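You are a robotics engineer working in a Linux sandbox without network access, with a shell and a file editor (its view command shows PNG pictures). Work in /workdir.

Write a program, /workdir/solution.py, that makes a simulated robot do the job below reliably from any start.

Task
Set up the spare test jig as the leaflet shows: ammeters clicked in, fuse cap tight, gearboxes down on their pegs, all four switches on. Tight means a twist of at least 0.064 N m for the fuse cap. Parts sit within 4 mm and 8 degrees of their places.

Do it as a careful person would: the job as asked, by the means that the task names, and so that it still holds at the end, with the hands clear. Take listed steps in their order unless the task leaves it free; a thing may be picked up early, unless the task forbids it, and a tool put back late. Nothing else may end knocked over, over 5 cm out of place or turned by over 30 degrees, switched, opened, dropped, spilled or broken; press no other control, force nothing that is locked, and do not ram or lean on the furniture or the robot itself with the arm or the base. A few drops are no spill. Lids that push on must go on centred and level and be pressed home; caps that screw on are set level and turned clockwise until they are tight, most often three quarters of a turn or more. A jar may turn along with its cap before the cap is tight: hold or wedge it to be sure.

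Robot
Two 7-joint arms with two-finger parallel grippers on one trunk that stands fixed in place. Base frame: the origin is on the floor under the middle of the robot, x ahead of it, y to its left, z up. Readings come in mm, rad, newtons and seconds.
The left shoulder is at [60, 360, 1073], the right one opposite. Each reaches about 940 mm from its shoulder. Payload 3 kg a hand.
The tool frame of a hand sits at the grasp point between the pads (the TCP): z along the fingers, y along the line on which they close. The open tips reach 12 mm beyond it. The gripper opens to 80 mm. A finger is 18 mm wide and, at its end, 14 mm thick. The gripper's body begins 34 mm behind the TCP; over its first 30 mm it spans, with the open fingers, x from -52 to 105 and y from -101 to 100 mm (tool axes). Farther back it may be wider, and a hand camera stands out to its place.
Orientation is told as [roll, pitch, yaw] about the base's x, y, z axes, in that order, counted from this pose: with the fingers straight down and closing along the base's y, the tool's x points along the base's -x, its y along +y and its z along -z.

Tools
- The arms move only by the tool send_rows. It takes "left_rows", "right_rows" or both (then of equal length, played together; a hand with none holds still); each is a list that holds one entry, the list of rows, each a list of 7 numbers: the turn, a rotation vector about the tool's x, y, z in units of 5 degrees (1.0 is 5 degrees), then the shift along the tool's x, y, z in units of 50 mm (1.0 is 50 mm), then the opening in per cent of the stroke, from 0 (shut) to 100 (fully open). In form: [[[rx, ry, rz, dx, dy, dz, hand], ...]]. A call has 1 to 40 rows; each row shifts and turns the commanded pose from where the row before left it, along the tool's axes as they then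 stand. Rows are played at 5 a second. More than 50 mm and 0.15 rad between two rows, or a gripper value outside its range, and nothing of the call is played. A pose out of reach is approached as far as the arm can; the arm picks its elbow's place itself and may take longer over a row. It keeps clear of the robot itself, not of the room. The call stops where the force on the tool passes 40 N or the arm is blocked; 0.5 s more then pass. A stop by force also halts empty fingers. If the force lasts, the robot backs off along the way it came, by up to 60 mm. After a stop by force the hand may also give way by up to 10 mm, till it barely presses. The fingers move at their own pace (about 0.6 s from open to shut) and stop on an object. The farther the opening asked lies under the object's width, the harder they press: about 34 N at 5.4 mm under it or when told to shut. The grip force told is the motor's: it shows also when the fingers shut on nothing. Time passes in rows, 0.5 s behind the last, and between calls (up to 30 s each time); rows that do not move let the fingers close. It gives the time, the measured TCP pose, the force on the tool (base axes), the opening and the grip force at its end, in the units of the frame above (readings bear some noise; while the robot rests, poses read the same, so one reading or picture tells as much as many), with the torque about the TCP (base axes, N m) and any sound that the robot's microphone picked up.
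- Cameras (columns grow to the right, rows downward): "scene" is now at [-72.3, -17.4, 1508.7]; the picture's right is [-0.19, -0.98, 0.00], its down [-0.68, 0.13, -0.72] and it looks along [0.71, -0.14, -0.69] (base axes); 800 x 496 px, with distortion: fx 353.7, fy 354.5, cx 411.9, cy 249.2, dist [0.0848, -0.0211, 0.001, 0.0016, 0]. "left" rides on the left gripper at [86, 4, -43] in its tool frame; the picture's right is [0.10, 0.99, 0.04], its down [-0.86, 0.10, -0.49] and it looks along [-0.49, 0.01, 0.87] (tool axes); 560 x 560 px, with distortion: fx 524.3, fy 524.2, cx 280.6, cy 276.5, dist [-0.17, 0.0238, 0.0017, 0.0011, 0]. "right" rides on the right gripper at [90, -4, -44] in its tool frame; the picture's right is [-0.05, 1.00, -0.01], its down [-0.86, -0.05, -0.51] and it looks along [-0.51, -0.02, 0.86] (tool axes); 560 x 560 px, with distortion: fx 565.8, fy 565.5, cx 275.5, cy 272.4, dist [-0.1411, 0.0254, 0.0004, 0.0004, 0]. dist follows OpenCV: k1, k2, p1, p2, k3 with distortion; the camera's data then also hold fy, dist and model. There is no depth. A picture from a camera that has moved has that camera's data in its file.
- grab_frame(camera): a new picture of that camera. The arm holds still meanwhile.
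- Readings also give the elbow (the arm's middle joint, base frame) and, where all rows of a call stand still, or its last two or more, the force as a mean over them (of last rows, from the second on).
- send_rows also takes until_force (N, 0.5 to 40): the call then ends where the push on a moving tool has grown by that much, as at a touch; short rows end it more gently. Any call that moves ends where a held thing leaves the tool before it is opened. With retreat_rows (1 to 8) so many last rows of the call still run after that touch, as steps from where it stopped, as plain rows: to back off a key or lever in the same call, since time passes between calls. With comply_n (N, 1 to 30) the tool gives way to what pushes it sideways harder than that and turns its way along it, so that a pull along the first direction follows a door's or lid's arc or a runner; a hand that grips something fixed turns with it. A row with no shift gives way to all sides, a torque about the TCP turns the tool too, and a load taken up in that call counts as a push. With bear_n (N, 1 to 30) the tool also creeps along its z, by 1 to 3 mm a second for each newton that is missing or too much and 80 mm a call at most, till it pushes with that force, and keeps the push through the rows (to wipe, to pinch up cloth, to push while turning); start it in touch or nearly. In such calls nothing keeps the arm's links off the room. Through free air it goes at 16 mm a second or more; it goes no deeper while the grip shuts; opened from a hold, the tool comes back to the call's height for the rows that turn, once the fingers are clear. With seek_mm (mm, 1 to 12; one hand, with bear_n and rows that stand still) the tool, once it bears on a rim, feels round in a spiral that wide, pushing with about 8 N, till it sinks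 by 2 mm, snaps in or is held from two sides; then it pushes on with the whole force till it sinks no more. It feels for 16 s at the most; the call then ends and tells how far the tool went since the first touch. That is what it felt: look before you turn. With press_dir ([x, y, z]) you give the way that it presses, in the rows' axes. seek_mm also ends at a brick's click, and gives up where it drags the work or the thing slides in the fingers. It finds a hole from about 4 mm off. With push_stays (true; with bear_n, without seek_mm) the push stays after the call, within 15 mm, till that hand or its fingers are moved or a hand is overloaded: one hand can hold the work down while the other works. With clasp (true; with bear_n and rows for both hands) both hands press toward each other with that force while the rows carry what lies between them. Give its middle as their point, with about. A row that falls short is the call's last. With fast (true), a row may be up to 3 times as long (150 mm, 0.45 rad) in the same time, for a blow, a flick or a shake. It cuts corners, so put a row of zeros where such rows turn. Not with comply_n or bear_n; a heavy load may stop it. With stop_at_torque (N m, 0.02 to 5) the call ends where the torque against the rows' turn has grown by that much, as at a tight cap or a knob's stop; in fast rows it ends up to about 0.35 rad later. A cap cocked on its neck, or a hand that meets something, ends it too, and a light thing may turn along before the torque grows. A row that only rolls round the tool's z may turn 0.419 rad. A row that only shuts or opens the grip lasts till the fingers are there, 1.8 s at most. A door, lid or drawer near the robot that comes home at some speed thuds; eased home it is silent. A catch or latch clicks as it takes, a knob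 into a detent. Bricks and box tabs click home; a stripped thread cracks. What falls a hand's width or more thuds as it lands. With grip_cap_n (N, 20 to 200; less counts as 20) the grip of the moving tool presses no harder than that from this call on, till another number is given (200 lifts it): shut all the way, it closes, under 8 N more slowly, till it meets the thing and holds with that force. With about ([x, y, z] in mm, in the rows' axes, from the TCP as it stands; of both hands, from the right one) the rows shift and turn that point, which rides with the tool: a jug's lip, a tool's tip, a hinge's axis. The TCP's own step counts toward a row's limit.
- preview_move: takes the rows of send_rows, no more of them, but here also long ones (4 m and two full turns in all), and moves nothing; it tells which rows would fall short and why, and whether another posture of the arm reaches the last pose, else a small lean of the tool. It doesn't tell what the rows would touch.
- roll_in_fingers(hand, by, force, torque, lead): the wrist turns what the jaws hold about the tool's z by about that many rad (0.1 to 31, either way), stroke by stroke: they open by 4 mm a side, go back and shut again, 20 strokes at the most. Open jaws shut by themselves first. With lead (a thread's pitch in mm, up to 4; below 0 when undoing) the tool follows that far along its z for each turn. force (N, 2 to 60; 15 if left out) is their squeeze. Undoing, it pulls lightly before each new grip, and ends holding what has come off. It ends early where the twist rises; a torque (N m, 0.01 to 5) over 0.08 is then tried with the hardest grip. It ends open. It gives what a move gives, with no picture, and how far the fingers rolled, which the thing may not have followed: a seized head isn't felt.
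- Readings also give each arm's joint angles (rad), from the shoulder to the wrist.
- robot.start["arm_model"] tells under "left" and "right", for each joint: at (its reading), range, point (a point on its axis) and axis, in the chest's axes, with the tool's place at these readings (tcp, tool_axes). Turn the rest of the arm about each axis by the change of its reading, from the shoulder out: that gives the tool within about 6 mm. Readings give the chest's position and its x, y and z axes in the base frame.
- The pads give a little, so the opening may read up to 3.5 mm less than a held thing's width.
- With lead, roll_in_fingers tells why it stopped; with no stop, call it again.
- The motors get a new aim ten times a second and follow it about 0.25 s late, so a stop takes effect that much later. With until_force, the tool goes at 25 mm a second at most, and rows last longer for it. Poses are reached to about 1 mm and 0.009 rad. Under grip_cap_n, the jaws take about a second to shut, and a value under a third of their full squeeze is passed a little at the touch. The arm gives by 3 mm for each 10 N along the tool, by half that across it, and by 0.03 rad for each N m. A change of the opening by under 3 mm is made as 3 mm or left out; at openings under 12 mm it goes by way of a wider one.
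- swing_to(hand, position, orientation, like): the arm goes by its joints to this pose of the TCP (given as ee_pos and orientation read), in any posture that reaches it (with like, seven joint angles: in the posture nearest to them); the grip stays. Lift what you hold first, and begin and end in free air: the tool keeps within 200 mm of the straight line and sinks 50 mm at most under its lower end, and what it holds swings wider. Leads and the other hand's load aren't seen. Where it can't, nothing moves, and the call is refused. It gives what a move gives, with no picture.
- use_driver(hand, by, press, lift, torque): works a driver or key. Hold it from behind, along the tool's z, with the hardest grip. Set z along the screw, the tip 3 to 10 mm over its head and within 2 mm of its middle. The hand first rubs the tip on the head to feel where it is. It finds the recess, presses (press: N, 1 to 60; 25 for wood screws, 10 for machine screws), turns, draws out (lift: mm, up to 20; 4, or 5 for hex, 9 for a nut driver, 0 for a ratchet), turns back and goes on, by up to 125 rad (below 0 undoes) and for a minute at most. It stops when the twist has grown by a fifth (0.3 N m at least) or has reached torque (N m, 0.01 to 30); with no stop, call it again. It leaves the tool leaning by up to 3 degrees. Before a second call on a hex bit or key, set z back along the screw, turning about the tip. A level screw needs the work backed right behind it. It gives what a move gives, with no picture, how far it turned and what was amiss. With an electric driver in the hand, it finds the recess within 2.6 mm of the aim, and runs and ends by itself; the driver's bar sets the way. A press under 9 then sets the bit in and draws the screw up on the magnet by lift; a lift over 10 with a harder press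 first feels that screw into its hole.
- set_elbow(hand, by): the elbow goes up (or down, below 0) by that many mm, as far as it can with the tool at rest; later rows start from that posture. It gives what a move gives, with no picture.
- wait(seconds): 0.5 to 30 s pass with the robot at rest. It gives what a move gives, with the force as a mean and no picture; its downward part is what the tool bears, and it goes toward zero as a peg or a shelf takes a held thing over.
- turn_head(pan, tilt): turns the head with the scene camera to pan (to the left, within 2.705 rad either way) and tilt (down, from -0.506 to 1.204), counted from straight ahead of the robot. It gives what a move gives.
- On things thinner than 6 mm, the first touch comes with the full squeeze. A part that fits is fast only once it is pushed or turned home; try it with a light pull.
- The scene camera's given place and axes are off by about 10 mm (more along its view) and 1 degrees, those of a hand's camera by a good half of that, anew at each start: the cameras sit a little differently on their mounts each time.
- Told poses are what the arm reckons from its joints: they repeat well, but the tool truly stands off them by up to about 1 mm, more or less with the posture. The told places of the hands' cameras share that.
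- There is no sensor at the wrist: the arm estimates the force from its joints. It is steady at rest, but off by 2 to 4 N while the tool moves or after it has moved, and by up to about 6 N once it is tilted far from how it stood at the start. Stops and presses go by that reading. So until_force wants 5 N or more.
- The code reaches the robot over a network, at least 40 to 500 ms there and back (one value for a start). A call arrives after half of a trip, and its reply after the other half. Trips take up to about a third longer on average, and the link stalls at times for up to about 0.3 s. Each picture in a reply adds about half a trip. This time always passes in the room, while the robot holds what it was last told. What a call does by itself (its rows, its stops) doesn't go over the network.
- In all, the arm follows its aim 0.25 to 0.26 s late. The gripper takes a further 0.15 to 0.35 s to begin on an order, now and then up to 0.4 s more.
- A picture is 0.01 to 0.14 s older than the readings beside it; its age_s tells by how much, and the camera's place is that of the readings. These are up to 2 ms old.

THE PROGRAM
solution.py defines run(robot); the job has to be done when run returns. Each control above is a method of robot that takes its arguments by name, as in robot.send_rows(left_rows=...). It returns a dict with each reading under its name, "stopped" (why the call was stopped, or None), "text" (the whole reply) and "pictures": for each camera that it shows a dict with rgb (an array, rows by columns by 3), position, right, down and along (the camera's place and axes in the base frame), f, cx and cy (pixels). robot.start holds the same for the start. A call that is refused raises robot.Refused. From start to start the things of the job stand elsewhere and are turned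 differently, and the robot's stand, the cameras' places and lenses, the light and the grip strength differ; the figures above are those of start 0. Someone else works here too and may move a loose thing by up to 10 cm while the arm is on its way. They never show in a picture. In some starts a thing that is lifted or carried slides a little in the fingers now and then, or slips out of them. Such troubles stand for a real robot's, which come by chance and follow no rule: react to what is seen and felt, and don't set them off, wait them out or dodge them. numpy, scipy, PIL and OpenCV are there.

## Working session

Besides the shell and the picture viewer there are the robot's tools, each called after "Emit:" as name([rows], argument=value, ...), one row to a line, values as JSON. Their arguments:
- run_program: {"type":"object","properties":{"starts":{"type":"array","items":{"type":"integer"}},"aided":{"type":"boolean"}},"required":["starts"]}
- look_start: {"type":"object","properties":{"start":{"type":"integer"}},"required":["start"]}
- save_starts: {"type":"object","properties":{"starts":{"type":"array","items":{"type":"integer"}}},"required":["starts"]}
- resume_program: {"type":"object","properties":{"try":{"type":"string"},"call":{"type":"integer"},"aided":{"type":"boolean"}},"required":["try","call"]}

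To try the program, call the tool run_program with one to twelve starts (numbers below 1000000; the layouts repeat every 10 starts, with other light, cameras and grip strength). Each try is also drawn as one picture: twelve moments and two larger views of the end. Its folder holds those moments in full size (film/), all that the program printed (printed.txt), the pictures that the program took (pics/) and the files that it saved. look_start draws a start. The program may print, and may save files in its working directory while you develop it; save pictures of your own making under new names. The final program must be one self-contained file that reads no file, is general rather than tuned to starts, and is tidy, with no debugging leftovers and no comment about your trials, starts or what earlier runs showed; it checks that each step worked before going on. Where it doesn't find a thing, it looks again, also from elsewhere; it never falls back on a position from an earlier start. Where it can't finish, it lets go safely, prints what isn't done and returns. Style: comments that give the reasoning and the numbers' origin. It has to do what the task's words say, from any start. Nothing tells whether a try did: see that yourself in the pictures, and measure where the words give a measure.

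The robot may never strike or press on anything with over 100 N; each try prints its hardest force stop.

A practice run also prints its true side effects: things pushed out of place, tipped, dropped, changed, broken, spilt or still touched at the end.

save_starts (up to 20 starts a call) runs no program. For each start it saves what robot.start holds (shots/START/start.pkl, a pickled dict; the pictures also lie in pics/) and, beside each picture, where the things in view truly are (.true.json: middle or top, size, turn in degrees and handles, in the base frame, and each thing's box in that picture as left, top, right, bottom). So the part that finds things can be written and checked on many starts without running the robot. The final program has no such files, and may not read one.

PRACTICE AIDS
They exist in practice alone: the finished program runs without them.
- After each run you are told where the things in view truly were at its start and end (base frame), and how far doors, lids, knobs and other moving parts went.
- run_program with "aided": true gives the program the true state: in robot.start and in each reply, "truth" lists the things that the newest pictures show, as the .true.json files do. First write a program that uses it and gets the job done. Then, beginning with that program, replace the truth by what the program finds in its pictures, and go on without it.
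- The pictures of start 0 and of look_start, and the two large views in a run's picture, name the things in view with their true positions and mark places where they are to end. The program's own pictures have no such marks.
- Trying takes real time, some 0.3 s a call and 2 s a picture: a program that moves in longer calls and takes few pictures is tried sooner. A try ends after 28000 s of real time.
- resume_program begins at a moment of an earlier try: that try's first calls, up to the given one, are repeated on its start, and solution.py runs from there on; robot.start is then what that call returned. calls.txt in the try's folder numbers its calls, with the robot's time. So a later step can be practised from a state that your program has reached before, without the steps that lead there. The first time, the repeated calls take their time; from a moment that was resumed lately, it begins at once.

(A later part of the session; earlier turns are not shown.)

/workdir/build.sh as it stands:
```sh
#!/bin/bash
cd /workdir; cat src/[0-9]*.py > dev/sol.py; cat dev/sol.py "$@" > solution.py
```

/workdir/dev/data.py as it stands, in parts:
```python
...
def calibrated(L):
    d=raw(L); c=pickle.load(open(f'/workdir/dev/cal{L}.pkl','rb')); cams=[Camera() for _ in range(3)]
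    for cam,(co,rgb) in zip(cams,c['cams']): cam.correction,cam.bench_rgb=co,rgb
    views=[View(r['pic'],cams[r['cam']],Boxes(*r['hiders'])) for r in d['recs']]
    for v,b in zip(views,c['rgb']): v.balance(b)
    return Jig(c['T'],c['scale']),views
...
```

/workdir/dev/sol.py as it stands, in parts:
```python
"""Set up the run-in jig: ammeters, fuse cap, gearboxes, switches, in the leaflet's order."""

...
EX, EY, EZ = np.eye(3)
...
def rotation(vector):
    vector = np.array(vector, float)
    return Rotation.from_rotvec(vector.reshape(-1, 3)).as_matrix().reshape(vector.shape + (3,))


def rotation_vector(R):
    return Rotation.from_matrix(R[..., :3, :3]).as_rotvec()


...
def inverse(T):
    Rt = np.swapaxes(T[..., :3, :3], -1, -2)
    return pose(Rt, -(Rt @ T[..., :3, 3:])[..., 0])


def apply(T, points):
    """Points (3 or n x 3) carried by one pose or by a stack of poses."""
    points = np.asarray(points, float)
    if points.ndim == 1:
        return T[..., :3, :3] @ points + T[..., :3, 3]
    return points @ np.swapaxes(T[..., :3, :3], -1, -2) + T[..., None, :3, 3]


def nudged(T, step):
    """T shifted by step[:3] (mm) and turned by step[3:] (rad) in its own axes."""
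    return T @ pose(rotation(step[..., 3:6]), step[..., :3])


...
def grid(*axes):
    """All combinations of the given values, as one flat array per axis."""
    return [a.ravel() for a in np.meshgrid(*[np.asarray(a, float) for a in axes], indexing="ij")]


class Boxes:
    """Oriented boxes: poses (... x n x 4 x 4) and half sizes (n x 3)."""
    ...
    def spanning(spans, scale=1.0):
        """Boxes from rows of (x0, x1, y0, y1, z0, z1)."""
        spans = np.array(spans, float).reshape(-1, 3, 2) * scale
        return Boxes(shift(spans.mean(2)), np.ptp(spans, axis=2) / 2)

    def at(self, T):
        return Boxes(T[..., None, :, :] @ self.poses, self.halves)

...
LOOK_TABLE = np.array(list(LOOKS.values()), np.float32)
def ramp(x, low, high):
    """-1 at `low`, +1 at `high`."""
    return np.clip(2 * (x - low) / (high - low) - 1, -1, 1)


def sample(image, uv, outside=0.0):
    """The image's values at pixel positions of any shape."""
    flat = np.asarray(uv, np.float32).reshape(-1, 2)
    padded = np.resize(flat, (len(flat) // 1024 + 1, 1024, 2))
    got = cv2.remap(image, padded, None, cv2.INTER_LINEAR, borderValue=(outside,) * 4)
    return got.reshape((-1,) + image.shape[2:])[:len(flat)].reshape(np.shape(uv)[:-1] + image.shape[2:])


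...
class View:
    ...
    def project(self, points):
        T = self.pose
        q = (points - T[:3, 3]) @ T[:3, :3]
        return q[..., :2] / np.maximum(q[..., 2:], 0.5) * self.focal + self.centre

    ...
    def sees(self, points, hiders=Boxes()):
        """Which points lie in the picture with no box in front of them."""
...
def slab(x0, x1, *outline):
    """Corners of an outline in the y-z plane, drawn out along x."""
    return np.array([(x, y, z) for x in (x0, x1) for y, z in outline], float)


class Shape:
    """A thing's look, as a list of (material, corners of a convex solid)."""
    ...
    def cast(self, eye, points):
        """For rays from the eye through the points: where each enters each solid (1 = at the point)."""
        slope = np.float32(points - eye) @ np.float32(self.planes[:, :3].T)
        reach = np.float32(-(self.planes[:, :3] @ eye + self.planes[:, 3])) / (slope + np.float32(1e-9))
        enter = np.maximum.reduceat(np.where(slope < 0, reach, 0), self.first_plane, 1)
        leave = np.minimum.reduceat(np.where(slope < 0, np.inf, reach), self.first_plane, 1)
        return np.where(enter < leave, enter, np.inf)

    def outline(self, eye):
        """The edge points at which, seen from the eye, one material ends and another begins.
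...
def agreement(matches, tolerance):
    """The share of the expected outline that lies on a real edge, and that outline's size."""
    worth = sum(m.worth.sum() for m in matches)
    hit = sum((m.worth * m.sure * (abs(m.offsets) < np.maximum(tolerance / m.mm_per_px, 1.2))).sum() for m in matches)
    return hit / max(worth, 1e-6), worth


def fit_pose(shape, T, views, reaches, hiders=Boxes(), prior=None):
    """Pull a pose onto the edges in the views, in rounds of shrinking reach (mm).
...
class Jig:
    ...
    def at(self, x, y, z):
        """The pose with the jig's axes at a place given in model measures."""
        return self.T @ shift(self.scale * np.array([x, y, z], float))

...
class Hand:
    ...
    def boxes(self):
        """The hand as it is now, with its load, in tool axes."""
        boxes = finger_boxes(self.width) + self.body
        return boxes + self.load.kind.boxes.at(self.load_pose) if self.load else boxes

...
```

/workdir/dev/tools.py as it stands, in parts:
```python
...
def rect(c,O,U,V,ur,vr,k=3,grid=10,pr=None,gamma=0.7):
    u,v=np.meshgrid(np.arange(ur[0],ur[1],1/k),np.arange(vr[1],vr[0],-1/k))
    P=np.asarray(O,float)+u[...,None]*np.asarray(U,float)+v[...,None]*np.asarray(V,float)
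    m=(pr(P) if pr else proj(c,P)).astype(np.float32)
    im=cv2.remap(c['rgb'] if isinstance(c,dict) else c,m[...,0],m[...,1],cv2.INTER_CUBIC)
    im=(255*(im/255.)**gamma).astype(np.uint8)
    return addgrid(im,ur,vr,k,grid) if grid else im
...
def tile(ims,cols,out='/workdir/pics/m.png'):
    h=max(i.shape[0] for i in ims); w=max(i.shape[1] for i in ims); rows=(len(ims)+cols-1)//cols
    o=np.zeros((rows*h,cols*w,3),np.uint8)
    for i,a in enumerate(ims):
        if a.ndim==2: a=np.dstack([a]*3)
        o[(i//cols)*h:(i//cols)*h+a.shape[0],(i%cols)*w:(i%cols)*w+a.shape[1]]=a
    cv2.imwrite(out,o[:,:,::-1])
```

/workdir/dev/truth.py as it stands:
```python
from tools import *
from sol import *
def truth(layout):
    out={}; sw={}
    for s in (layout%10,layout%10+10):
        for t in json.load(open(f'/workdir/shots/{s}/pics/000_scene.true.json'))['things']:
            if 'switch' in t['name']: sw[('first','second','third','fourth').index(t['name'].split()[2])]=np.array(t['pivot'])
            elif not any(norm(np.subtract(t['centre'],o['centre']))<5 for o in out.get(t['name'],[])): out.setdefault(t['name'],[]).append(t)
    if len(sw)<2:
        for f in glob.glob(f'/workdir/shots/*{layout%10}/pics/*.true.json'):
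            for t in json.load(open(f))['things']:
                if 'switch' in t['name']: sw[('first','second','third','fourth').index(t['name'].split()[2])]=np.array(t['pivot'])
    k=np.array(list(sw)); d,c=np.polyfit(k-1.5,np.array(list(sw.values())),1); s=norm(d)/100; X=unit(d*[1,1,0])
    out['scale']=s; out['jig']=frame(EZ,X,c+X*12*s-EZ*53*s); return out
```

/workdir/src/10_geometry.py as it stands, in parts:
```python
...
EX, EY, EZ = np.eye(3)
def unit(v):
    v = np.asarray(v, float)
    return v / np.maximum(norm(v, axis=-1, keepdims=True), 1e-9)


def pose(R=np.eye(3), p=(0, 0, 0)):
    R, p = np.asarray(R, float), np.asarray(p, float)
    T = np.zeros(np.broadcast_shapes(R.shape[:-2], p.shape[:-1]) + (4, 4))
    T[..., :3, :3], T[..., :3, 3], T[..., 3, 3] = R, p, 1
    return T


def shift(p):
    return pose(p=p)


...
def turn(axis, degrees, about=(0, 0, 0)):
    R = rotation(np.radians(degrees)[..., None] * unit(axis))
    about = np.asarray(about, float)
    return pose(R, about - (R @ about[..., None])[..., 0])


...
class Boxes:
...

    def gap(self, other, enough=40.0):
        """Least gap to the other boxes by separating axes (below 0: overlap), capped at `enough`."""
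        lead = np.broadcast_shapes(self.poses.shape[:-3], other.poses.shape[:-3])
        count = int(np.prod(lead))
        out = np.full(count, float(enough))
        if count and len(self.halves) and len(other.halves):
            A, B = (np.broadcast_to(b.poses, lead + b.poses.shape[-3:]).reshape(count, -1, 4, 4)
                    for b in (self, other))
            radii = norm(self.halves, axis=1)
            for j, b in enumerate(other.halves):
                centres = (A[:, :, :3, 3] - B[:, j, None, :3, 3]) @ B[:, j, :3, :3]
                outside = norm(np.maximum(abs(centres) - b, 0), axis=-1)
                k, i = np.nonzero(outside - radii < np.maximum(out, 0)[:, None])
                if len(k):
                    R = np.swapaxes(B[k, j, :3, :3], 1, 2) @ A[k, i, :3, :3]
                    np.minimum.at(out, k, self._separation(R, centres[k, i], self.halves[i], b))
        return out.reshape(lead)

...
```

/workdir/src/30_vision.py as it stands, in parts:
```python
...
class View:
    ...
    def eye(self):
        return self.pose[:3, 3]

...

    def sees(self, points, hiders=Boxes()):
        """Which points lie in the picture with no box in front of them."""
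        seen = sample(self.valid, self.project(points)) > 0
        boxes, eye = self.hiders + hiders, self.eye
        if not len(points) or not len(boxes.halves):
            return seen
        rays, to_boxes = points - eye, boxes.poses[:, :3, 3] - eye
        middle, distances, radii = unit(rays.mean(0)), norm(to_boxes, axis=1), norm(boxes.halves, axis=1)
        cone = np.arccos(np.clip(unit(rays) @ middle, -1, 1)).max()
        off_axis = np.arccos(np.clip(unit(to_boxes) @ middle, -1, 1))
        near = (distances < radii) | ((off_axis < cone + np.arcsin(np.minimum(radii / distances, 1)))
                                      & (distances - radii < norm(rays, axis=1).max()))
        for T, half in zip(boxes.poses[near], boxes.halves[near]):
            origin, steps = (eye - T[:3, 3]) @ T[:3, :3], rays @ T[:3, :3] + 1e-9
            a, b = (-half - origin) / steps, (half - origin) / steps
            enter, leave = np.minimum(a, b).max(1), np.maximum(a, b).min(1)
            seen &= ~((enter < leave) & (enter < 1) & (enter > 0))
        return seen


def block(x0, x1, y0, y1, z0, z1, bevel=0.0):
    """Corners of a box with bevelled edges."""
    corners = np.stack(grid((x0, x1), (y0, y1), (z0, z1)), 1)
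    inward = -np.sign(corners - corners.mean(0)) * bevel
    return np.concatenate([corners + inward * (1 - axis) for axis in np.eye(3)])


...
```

View /workdir/pics/m.png

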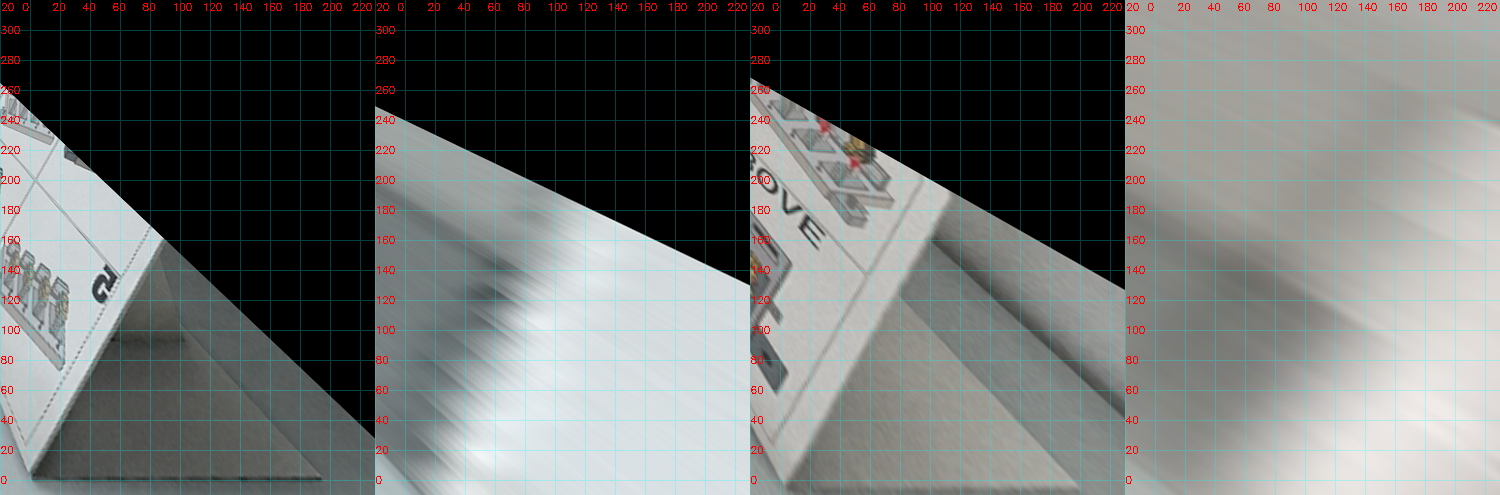

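```bash
cd /workdir/dev && cat > /tmp/r.py <<'E'
import sys; sys.path.insert(0,'/workdir/dev')
from data import *
ims=[]
for L in range(10):
    jig,views=calibrated(L)
    xs,ys=np.arange(-640,640,1.6),np.arange(480,-100,-1.6)
    P=apply(jig.T,np.stack(np.broadcast_arrays(xs,ys[:,None],10.),-1).reshape(-1,3))
    acc=np.zeros((len(P),3)); n=np.zeros(len(P))
    for v in views[1:]:
        s=v.sees(P,Boxes(jig.boxes.poses[:3],jig.boxes.halves[:3])); acc[s]+=sample(v.rgb,v.project(P[s]))/v.camera.bench_rgb*150; n+=s
    im=np.clip(acc/np.maximum(n,1)[:,None],0,255); im[n==1,2]=255; im[n==0]=(255,0,0)
    ims.append(im.reshape(len(ys),len(xs),3).astype(np.uint8))
tile(ims,2)
E
time python /tmp/r.py
```

```text
real	2m28.126s
user	4m45.941s
sys	0m0.947s
```

View /workdir/pics/m.png

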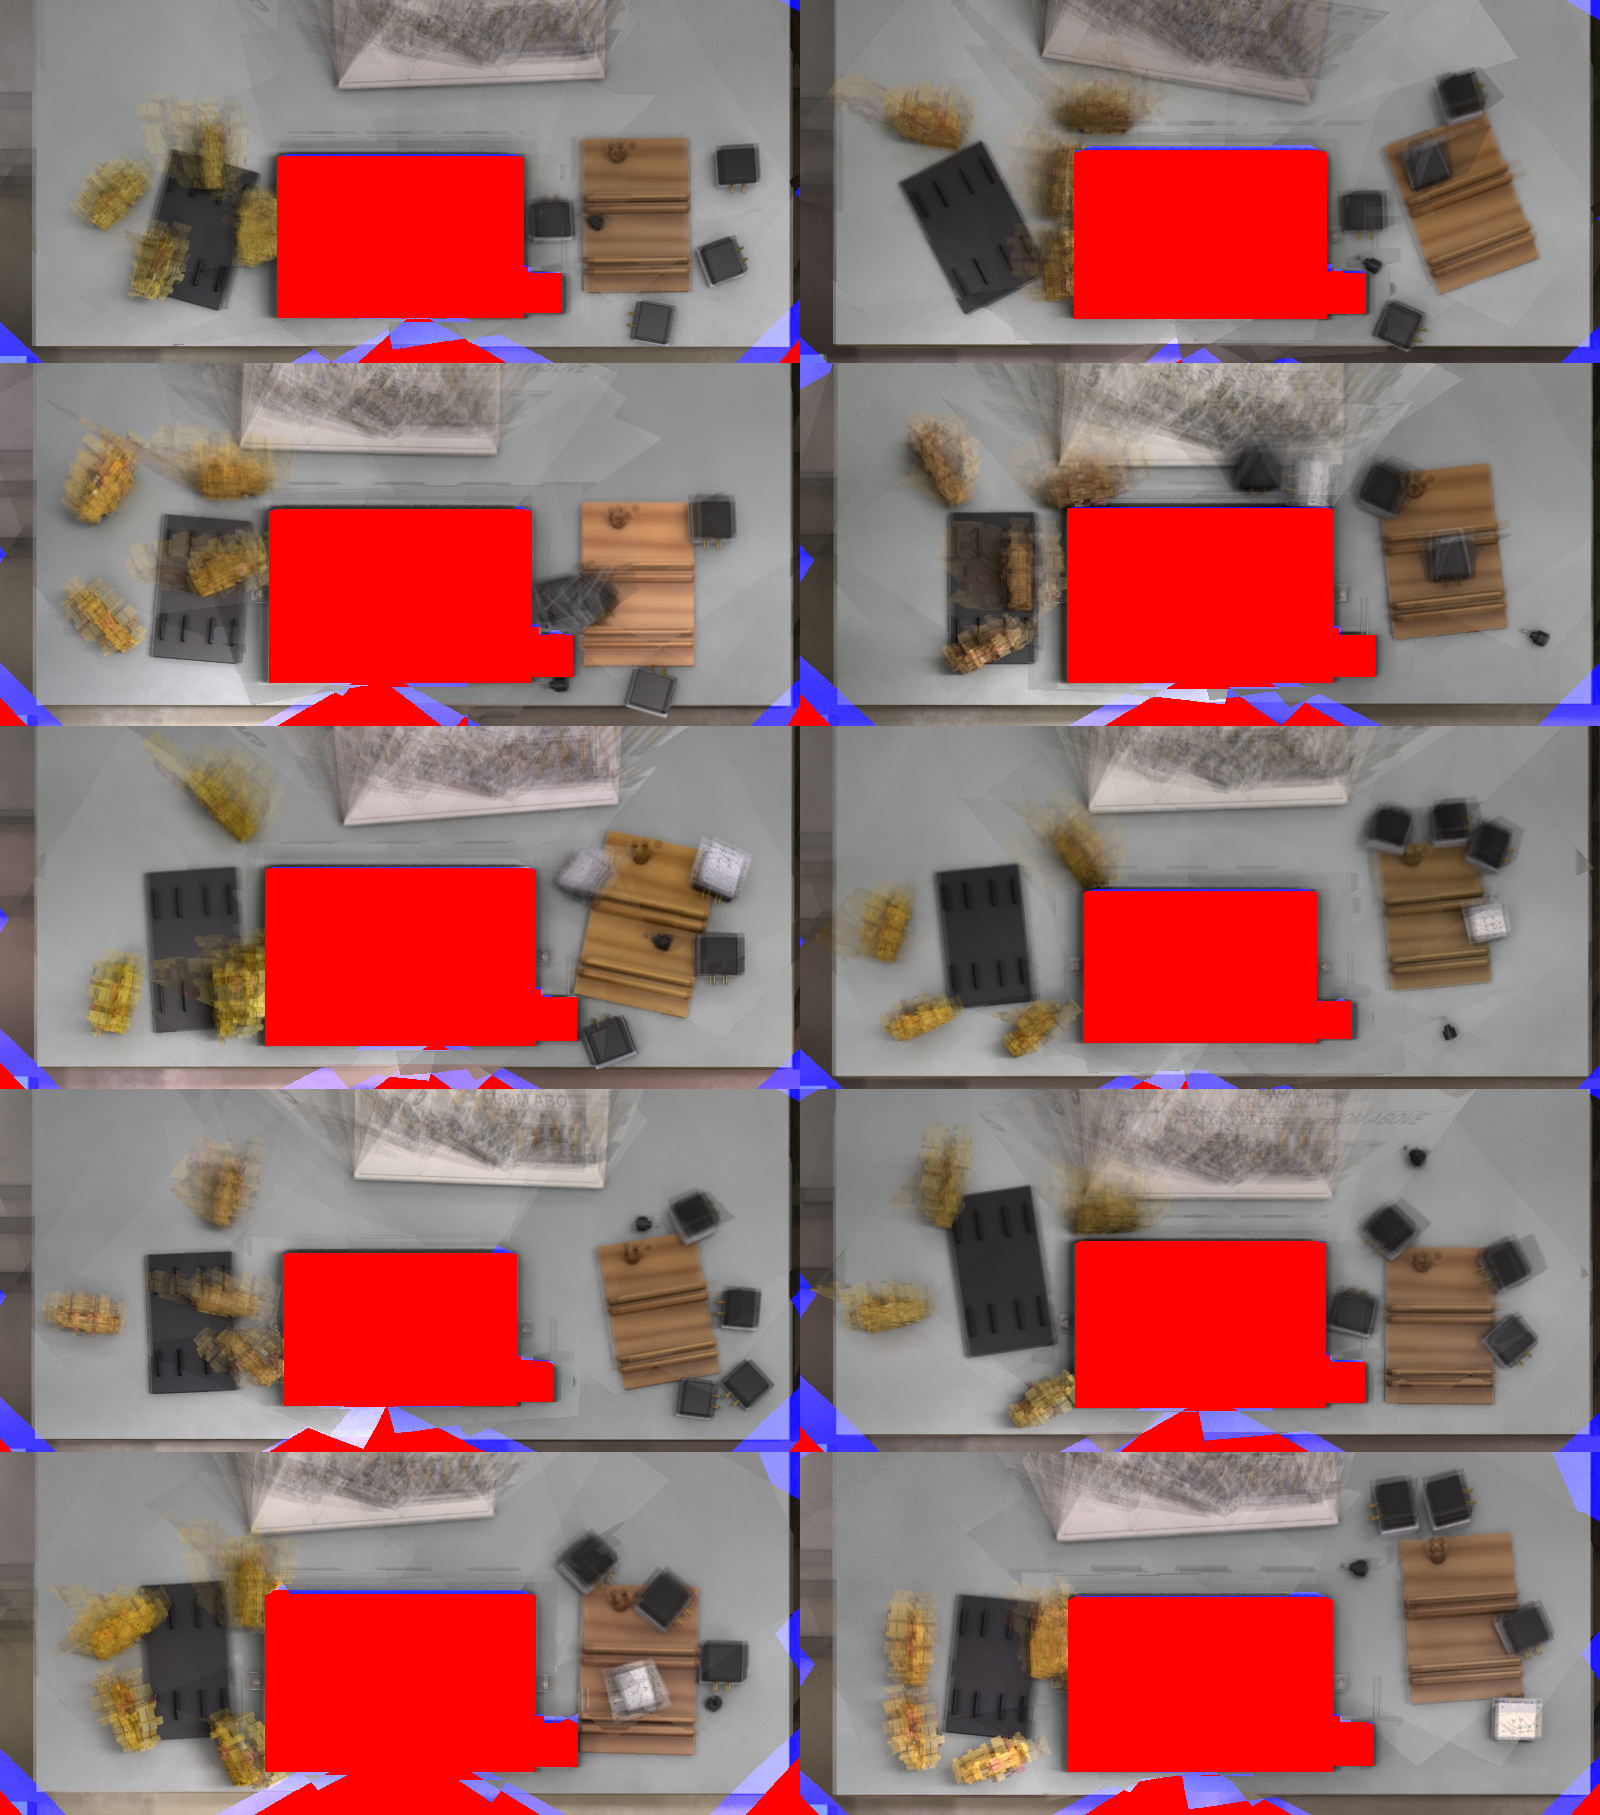

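```bash
cd /workdir && python - <<'E'
import re
s=open('src/30_vision.py').read()
a=s.index('    def sees(self'); b=s.index('def block(')
s=s[:a]+'''    def sees(self, points, hiders=Boxes()):
        """Which points lie in the picture with no box in front of them."""
        seen = sample(self.valid, self.project(points)) > 0
        seen[seen] = ~(self.hiders + hiders).screen(self.eye, points[seen])
        return seen


'''+s[b:]
open('src/30_vision.py','w').write(s)
s=open('src/10_geometry.py').read()
s=s.replace('''    def gap(self, other''','''    def screen(self, eye, points):
        """Which points lie in or behind a box, seen from the eye."""
        hidden = np.zeros(len(points), bool)
        if not len(points):
            return hidden
        rays, to_boxes = points - eye, self.poses[:, :3, 3] - eye
        middle, distances, radii = unit(rays.mean(0)), norm(to_boxes, axis=1), norm(self.halves, axis=1)
        cone = angle_between(rays, middle).max() + np.degrees(np.arcsin(np.minimum(radii / distances, 1)))
        near = (distances < radii) | (angle_between(to_boxes, middle) < cone)
        for T, half in zip(self.poses[near], self.halves[near, :, None]):
            origin, steps = ((eye - T[:3, 3]) @ T[:3, :3])[:, None], T[:3, :3].T @ rays.T + 1e-9
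            a, b = (-half - origin) / steps, (half - origin) / steps
            enter, leave = np.minimum(a, b).max(0), np.maximum(a, b).min(0)
            hidden |= (enter < leave) & (enter < 1) & (enter > 0)
        return hidden

    def gap(self, other''')
s=s.replace('''def pose(R=''','''def angle_between(a, b):
    return np.degrees(np.arccos(np.clip((unit(a) * unit(b)).sum(-1), -1, 1)))


def pose(R=''',1)
open('src/10_geometry.py','w').write(s)
E
./build.sh; cd dev; cat > /tmp/r.py <<'E'
import sys; sys.path.insert(0,'/workdir/dev')
from data import *
L=6
jig,views=calibrated(L); s=jig.scale; t=truth(L)['meter holder'][0]
F=shift([*t['centre'][:2],jig.bench+1])@turn(EZ,t['yaw'])
ims=[rect(views[i].rgb,apply(F,[0,0,z*s]),F[:3,0]*s,F[:3,1]*s,(-95,95),(-135,135),k=2.5,grid=20,pr=views[i].project) for i,z in ((10,23),(18,23),(10,30),(17,30))]
tile(ims,4)
E
python /tmp/r.py
```

```text
(no output)
```

View /workdir/pics/m.png

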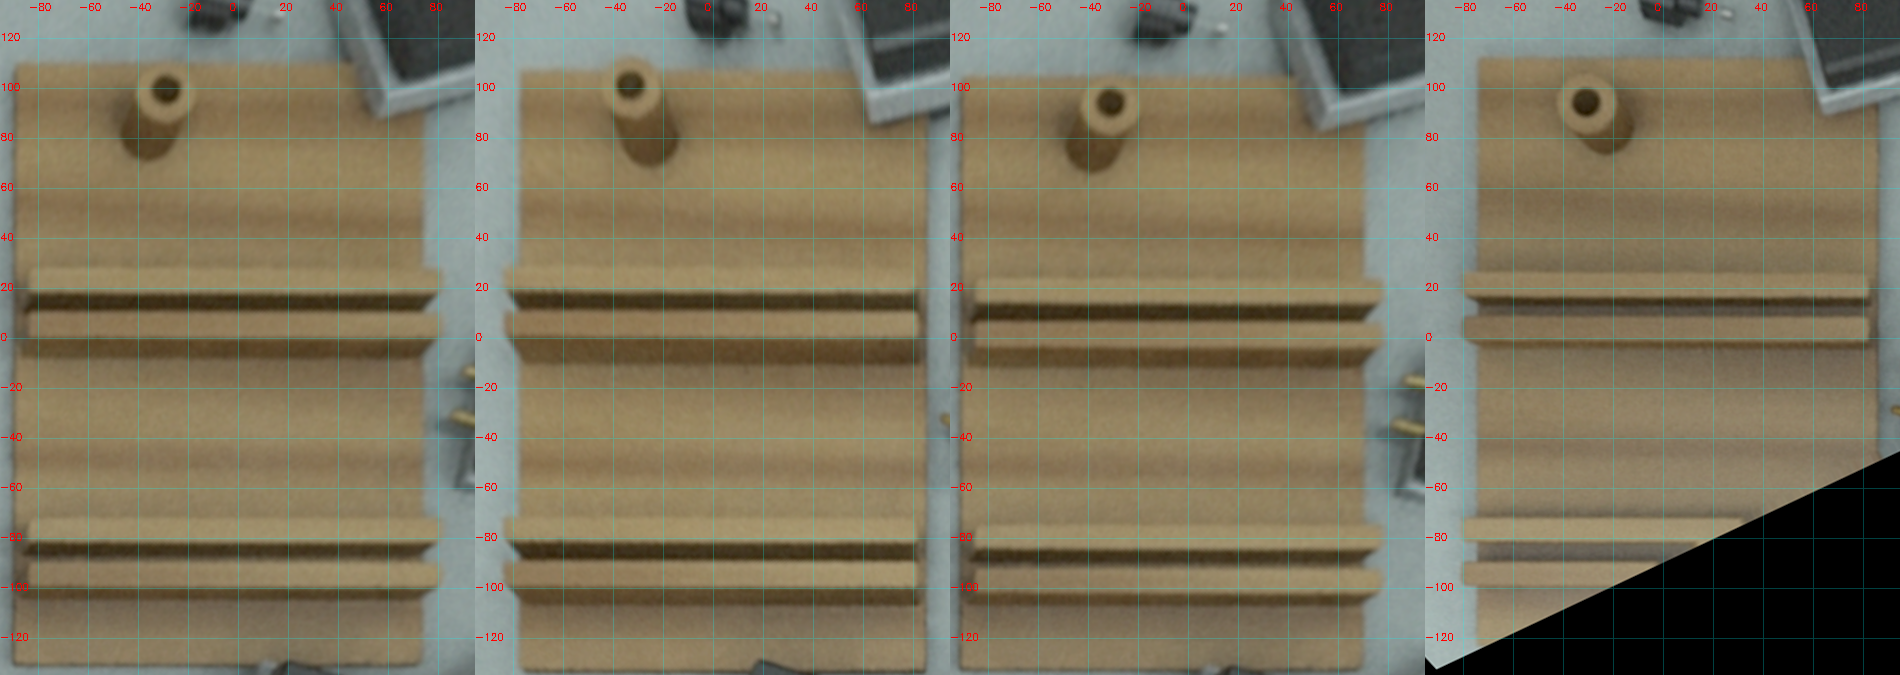

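```bash
cd /workdir && cat >> src/40_models.py <<'E'

def holder_spans():
    """The wooden meter holder: board, the tube for the cap, and two pairs of rails."""
    return [(-85, 85, -125, 125, 0, 6), (-43, -21, 84, 106, 6, 30)] + [
        (-85, 85, groove + side - 5, groove + side + 5, 6, 21.5) for groove in HOLDER_GROOVES for side in (-9, 9)]

E
sed -i 's/^SWITCH_PIVOT = .*/&\nHOLDER_GROOVES = (-84.5, 15.5)/' src/40_models.py
cat > src/46_finding.py <<'E'

# ---------------------------------------------------------------------------
# Finding the other things: first where on the bench, then how they lie.
# ---------------------------------------------------------------------------

def darkness(look):
    return np.minimum(ramp(look[..., 0], 0.8, 0.45), ramp(look[..., 1], 0.3, 0.12))


def yellowness(look):
    return ramp(look[..., 1], 0.1, 0.3)


class Plan:
    """The bench from above, in the jig's axes, as the views together show it at one height."""

    CELL = 4.0
    XS, YS = np.arange(-600, 620, CELL), np.arange(-140, 480, CELL)

    def __init__(self, jig, views, height, hiders):
        self.jig, self.views = jig, views
        self.places = np.stack(grid(self.XS, self.YS, [0]), 1)
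        self.spots = apply(jig.T, self.places + height * EZ)
        self.seen = [np.nonzero(view.sees(self.spots, hiders))[0] for view in views]

    def hide(self, boxes):
        self.seen = [seen[~boxes.screen(view.eye, self.spots[seen])] for view, seen in zip(self.views, self.seen)]

    def map(self, picture_of, unseen=0.0):
        """The mean, over the views that see a spot, of a picture made from each view."""
        total, count = np.full(len(self.spots), 0.2 * unseen), np.full(len(self.spots), 0.2)
        for view, seen in zip(self.views, self.seen):
            total[seen] += sample(picture_of(view), view.project(self.spots[seen]))
            count[seen] += 1
        return np.float32(total / count).reshape(len(self.XS), -1)

    def best_place(self, evidence, pattern, yaws):
        """Where a pattern, given as weights over its own x and y, gathers the most evidence."""
        offsets = np.stack(np.meshgrid(*[np.arange(-66, 67) * self.CELL] * 2, indexing="ij"), -1)
        best = (-np.inf, None)
        for axes in turn(EZ, yaws):
            weights = np.float32(pattern(*np.moveaxis(offsets @ axes[:2, :2], -1, 0)))
            gathered = cv2.filter2D(evidence, -1, weights, borderType=cv2.BORDER_CONSTANT).ravel()
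            if gathered.max() > best[0]:
                best = (gathered.max(), self.jig.T @ shift(self.places[gathered.argmax()]) @ axes)
        return best


def fit_on_bench(solids, scale, T, views, reaches, hiders):
    """fit_pose for a thing that stands flat on the bench."""
    T, matches = fit_pose(Shape(solids, scale, 6.0), T, views, reaches, hiders, (T, np.diag([0, 0, 1e4, 1e9, 1e9, 0])))
    return T, agreement(matches, 2)[0]


def find_leaflet(plan, hiders):
    """Boxes round the leaflet, a white board that leans back by 30 degrees; found by its foot."""
    rise = cv2.Sobel(plan.map(lambda view: view.look[..., 0], 1.0), -1, 1, 0) / 8
    evidence = np.float32(ramp(rise, -0.01, 0.05) * (plan.YS > 255 * plan.jig.scale))
    half, (_, T) = max(((half, plan.best_place(evidence, lambda x, y: (abs(x) < half) * np.exp(-(y / 3) ** 2),
                                               np.arange(-16, 16.1, 1))) for half in (195, 210, 225)),
                       key=lambda found: found[1][0])
    fits = [(fit_on_bench([("white", slab(-w, w, (0, 2), (2, 2), (0.7 * w + 2, 1.22 * w), (0.7 * w, 1.22 * w)))],
                          1, T, plan.views, (16, 8, 4), hiders), w) for w in half + np.array([-10, -5, 0, 5, 10])]
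    (T, share), w = max(fits, key=lambda fit: fit[0][1])
    boxes = (Boxes.spanning([(-w - 3, w + 3, 0, 30, 0, 1.45 * w)]).at(T @ turn(EX, -30))
             + Boxes.spanning([(-w, w, 60, 200, 0, 100)]).at(T))
    return boxes if share > 0.25 else None, T, w, share


def find_holder(plan, hiders):
    """Boxes round the meter holder: a wooden board, with dark grooves that tell its way round."""
    scale = plan.jig.scale
    wood = plan.map(lambda view: np.minimum(yellowness(view.look), ramp(view.look[..., 2], 0.06, 0.2)))
    _, T = plan.best_place(wood, lambda x, y: (abs(x) < 85 * scale) & (abs(y) < 125 * scale), np.arange(-90, 90, 3))
    T, share = fit_on_bench([("wood", block(*holder_spans()[0]))], scale, T, plan.views, (8, 4, 2), hiders)

    def groove_brightness(T):
        grooves = apply(T, scale * np.stack(grid(np.arange(-80, 81, 5), HOLDER_GROOVES, [21]), 1))
        return np.median(np.concatenate([sample(view.look[..., 0], view.project(grooves[view.sees(grooves, hiders)]))
                                         for view in plan.views] + [[1]]))

    T = min((T, T @ turn(EZ, 180)), key=groove_brightness)
    return Boxes.spanning(holder_spans(), scale).at(T) if share > 0.25 else None, T, share


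def find_tray(plan):
    """A box round the black gearbox tray: about 145 x 245 mm, with its ribs 14 mm high."""
    black = plan.map(lambda view: np.maximum(darkness(view.look), np.minimum(yellowness(view.look), 0)))
    gathered, T = plan.best_place(black, lambda x, y: (abs(x) < 72) & (abs(y) < 122), np.arange(-90, 90, 3))
    return Boxes.spanning([(-76, 76, -132, 132, 0, 6)]).at(T) if gathered > 300 else None, T, gathered


class Sketches:
    """How a shape looks from all round: per direction, pairs of probes on either side of its outline.

    They rate thousands of poses at once, and from farther off than the edges can.
    """

    PAIRS = 56

    def __init__(self, shape, centre, spread):
        rng = np.random.default_rng(0)
        z, around = np.linspace(-0.996, 0.996, 240), np.arange(240) * np.pi * (3 - np.sqrt(5))
        self.directions = np.c_[np.sqrt(1 - z * z) * np.cos(around), np.sqrt(1 - z * z) * np.sin(around), z]
        self.centre = centre
        probes, looks, on_shape = [], [], []
        for eye in centre + 400 * self.directions:
            index, outward, _ = shape.outline(eye)
            lengths = np.cumsum(shape.weights[index])
            pick = np.searchsorted(lengths, (np.arange(self.PAIRS) + 0.5) / self.PAIRS * lengths[-1])
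            inner, outer = spread * rng.uniform(0.15, 1, (2, self.PAIRS, 1))
            for _ in range(4):  # an inner probe that falls off a thin piece moves back toward the outline
                pairs = shape.points[index[pick]] + outward[pick] * [-inner, outer]
                hits = shape.cast(eye, pairs.reshape(-1, 3))
                material = np.where(np.isfinite(hits.min(1)), shape.material[hits.argmin(1)], 0).reshape(2, -1)
                inner[material[0] != shape.material[shape.solid[index[pick]]]] /= 2.5
            probes.append(pairs.reshape(-1, 3))
            looks.append(LOOK_TABLE[material])
        self.probes, looks = np.float32(probes), np.array(looks)
        self.inside, steps = looks[:, 0], looks[:, 0] - looks[:, 1]
        self.steps, self.clear = np.float32(unit(steps)), norm(steps, axis=2) > 0.2

    def rate(self, poses, views):
        """1 for a pose at which every view shows the right colours and steps; 0 or less for none."""
        total = 0
        for view in views:
            k = ((apply(inverse(poses), view.eye) - self.centre) @ self.directions.T).argmax(1)
            M = np.float32(inverse(view.pose) @ poses)
            q = self.probes[k] @ np.swapaxes(M[:, :3, :3], 1, 2) + M[:, None, :3, 3]
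            look = sample(view.look, q[..., :2] / q[..., 2:] * np.float32(view.focal) + np.float32(view.centre), np.nan)
            inside, step = look[:, :self.PAIRS], look[:, :self.PAIRS] - look[:, self.PAIRS:]
            contrast = np.where(self.clear[k], np.clip(np.einsum("npc,npc->np", step, self.steps[k]) / 0.15, -1, 1),
                                np.minimum(abs(step) @ np.float32([4, 4, 4]), 0.6))
            colour = np.clip(1.6 - abs(inside - self.inside[k]) @ np.float32([1.6, 2, 2]), -1, 1)
            total += np.nan_to_num(0.65 * contrast + 0.35 * colour).mean(1)
        return total / len(views)


def best_views(views, place, size, hiders, count=4):
    """The views that show the most of a place's surroundings, from sides as unlike as can be."""
    spots = place + size * np.stack(grid((-1, 0, 1), (-1, 0, 1), (0, 0.5)), 1)
    merits = np.array([view.sees(spots, hiders).mean() - norm(view.eye - place) / 3000 for view in views])
    sights, chosen = np.array([view.eye - place for view in views]), []
    usable = merits > max(0.2, merits.max() - 0.4)
    while usable.any() and len(chosen) < count:
        k = np.where(usable, merits, -np.inf).argmax()
        chosen.append(views[k])
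        usable[k] = False
        merits -= 0.25 * np.maximum(1 - angle_between(sights, sights[k]) / 40, 0)
    return chosen


def search_pose(kind, place, views, floor, hiders):
    """The pose of a part of this kind near a place, by random trials that narrow in, and how sure it is."""
    rng = np.random.default_rng(0)
    count = 1500
    poses = pose(rotation(rng.normal(size=(count, 3)) * rng.choice([0.03, 0.3, 0.6], (count, 1)))) @ turn(
        EZ, rng.uniform(0, 360, count)) @ kind.rests[rng.integers(len(kind.rests), size=count)] @ shift(-kind.centre)
    poses[:, :2, 3] += place[:2] + rng.normal(size=(count, 2)) * kind.size * 0.25
    poses[:, 2, 3] += floor - kind.lowest(poses) + rng.choice([0, 0, 3, 6, 6, 14, 22], count)
    for width, keep in ((1, 48), (0.7, 36), (0.5, 24), (0.35, 16), (0.2, 10), (0, 4)):
        rating = kind.sketches.rate(poses, views) - np.maximum(floor - 2 - kind.lowest(poses), 0) / 50
        leaders = []
        while len(leaders) < keep and np.isfinite(rating.max()):
            if not leaders and width == 0.5 and rating.max() < 0.3:
                return None, 0
            leaders.append(poses[rating.argmax()])
            rating[kind.difference(poses, leaders[-1]) < 0.25 * kind.size] = -np.inf
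        steps = rng.normal(size=(len(leaders), 800 // keep, 6)) * width * np.repeat([0.12 * kind.size, 0.14], 3)
        steps[:, 0] = 0
        poses = nudged(np.array(leaders)[:, None] @ shift(kind.centre), steps).reshape(-1, 4, 4) @ shift(-kind.centre)

    def settled(T):
        T, matches = fit_pose(kind.shape, T, views, (5, 3, 2, 1.2), hiders)
        return T, (agreement(matches, 0.9)[0] + kind.sketches.rate(T[None], views)[0]) / 2

    best = max(map(settled, leaders), key=lambda fit: fit[1])
    return max([best] + [settled(best[0] @ twin) for twin in kind.twins], key=lambda fit: fit[1])

E
cat > src/47_kinds.py <<'E'

# ---------------------------------------------------------------------------
# The three kinds of part: how each lies, is held and is seated.
# ---------------------------------------------------------------------------

class Kind:
    """`rests` are the usual ways to lie, `twins` the turns under which a part looks much the same."""

    def __init__(self, scale):
        self.scale = scale
        self.shape = Shape(self.solids(), scale, 2.5)
        self.boxes = Boxes.spanning(self.spans, scale)
        corners = np.concatenate([corners for _, corners in self.shape.solids])
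        self.hull = corners[ConvexHull(corners).vertices]
        self.centre = (corners.min(0) + corners.max(0)) / 2
        self.size = np.ptp(corners, axis=0).max() / 2
        self.marks = np.stack(grid(*zip(corners.min(0), corners.max(0))), 1)
        self.twins = [turn(axis, degrees, np.multiply(about, scale)) for axis, degrees, about in self.twin_turns]
        self.sketches = Sketches(self.shape, self.centre, 0.2 * self.size + 1)

    def lowest(self, T):
        return (T[..., 2, :3] @ self.hull.T).min(-1) + T[..., 2, 3]

    def difference(self, A, B):
        """How far (mm) the part's corners lie apart between two poses, on average."""
        return norm(apply(A, self.marks) - apply(B, self.marks), axis=-1).mean(-1)


class Ammeter(Kind):
    name, count, solids, level = "ammeter", 4, staticmethod(ammeter_solids), 26
    spans = [(-32, 32, -14.6, -1.5, 0, 58.2), (-29.7, 29.7, -1.5, 13.4, 0.3, 54.5), (-11.5, 11.5, -2, 2, -13.7, 0)]
    rests = turn(EX, [90, 90, 90, -90, -90, 0])
    twin_turns = [(EY, degrees, (0, 0, 28)) for degrees in (90, 180, 270)]

    @staticmethod
    def evidence(view):
        """Black from behind; from the front colourless and full of print."""
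        bright = view.look[..., 0]
        busy = cv2.blur(np.minimum(abs(bright - cv2.blur(bright, (7, 7))), 0.05), (21, 21))
        return np.maximum(darkness(view.look), np.minimum(ramp(busy, 0.008, 0.024), -yellowness(view.look)))


class Cap(Kind):
    name, count, solids, level = "fuse cap", 1, staticmethod(cap_solids), 14
    spans = [(-10.3, 10.3, -6, 6, 0, 14.7), (-6, 6, -10.3, 10.3, 0, 14.7), (-5, 5, -5, 5, -7.9, 0),
             (-2.4, 2.4, -2.4, 2.4, -22.3, -7.9)]
    rests = turn(EX, [90, 90, 70, 180])
    twin_turns = [(axis, degrees, (0, 0, 7)) for axis in (EX, EY) for degrees in (90, -90)] + [(EX, 180, (0, 0, 7))]

    def __init__(self, scale):
        super().__init__(scale)
        self.marks *= EZ  # it is round: only its axis counts

    @staticmethod
    def evidence(view):
        return darkness(view.look)


class Gearbox(Kind):
    name, count, solids, level = "gearbox", 4, staticmethod(gearbox_solids), 45
    spans = [(-13.1, 13.1, -8.3, 46.6, 0, 35), (-13.2, 13.2, -8.3, 54.2, 35, 69), (-15.9, 13.1, -54.4, -8.3, 9, 73),
             (-13.2, 13.2, -8.3, 23, 69, 78), (13, 22.7, -27.9, -8, 48, 64.5), (13, 19.4, -6.5, 12, 51.5, 69.7)]
    rests = np.array([np.eye(4)] * 4 + [turn(EY, 90), turn(EY, -90)])
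    twin_turns = [(EZ, 180, (0, 0, 0))]

    @staticmethod
    def evidence(view):
        return yellowness(view.look)

E
./build.sh; cd dev; cat > t_flat.py <<'E'
from data import *
import sys,warnings; warnings.simplefilter('ignore')
for L in map(int,sys.argv[1:]):
    jig,views=calibrated(L); tr=truth(L); views=views[1:]; t=time.time()
    plan=Plan(jig,views,4,jig.boxes); t1=time.time()
    lf,T,w,sh=find_leaflet(plan,jig.boxes); t2=time.time(); D=inverse(jig.T)@T
    print(L,'leaflet',D[:2,3],np.degrees(rotation_vector(D))[2].round(1),w,round(sh,2))
    ho,T,sh=find_holder(plan,jig.boxes); t3=time.time()
    for h in tr.get('meter holder',[]): print('   holder',T[:2,3]-h['centre'][:2],np.degrees(rotation_vector(T))[2].round(1),h['yaw'],round(sh,2))
    ty,T,g=find_tray(plan)
    for h in tr.get('gearbox holder',[]): print('   tray',T[:2,3]-h['centre'][:2],np.degrees(rotation_vector(T))[2].round(1),h['yaw'],round(g))
    print('   t',np.diff([t,t1,t2,t3,time.time()]))
    pickle.dump((lf,ho,ty),open(f'flat{L}.pkl','wb'))
E
cat > par.sh <<'E'
#!/bin/bash
cd /workdir/dev; export OMP_NUM_THREADS=1 OPENBLAS_NUM_THREADS=1
python $1 0 1 2 3 4 > /tmp/a.txt 2>&1 & python $1 5 6 7 8 9 > /tmp/b.txt 2>&1; wait; cat /tmp/a.txt /tmp/b.txt
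E
chmod +x par.sh; ./par.sh t_flat.py
```

```text
0 leaflet [114.43 353.83] 2.2 210 0.8
   holder [ 0.7  -0.66] -102.3 -102.0 0.94
   tray [ 5.7  -3.44] -118.0 -119.0 1372
   t [0.24 0.99 0.43 0.36]
1 leaflet [-39.27 359.96] -9.8 215 0.69
   holder [-0.99 -0.69] -75.2 -75.0 0.87
   tray [-0.42  0.6 ] -68.6 -68.0 1878
   t [0.27 1.04 0.45 0.37]
2 leaflet [-50.93 345.28] -1.3 205 0.78
   holder [ 0.21 -0.01] -95.5 -96.0 0.79
   t [0.23 1.06 0.44 0.36]
3 leaflet [-29.28 322.33] 0.4 195 0.5
   holder [ 1.04 -0.94] -87.6 -88.0 0.78
   tray [ 1.   -1.77] -94.0 -94.0 1153
   t [0.22 1.06 0.45 0.39]
4 leaflet [129.11 344.47] 4.7 220 0.77
   holder [-0.65 -0.45] -95.2 -95.0 0.76
   tray [6.48 1.07] -80.3 -80.0 1527
   t [0.25 1.04 0.45 0.36]
5 leaflet [ 29.31 356.93] 1.7 205 0.82
   tray [-7.1  -0.18] -96.7 -97.0 1660
   t [0.26 1.01 0.44 0.36]
6 leaflet [125.39 336.35] -2.1 200 0.78
   holder [-0.58  0.73] -77.1 -77.0 0.89
   tray [-5.91 -1.32] -84.0 -85.0 1287
   t [0.21 0.98 0.43 0.36]
7 leaflet [ 13.32 311.88] -0.0 195 0.7
   holder [ 0.   -0.92] -96.3 -96.0 0.76
   tray [ 4.19 -0.17] -87.0 -87.0 2036
   t [0.22 1.02 0.44 0.36]
8 leaflet [-43.92 370.64] 4.4 195 0.84
   holder [0.4  1.17] -103.1 -103.0 0.82
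   t [0.2  1.02 0.45 0.37]
9 leaflet [ -5.3  358.23] 3.5 225 0.84
   holder [0.62 0.24] -98.9 -99.0 0.86
   tray [-6.55  2.37] -109.0 -109.0 1486
   t [0.17 0.72 0.31 0.3 ]
```

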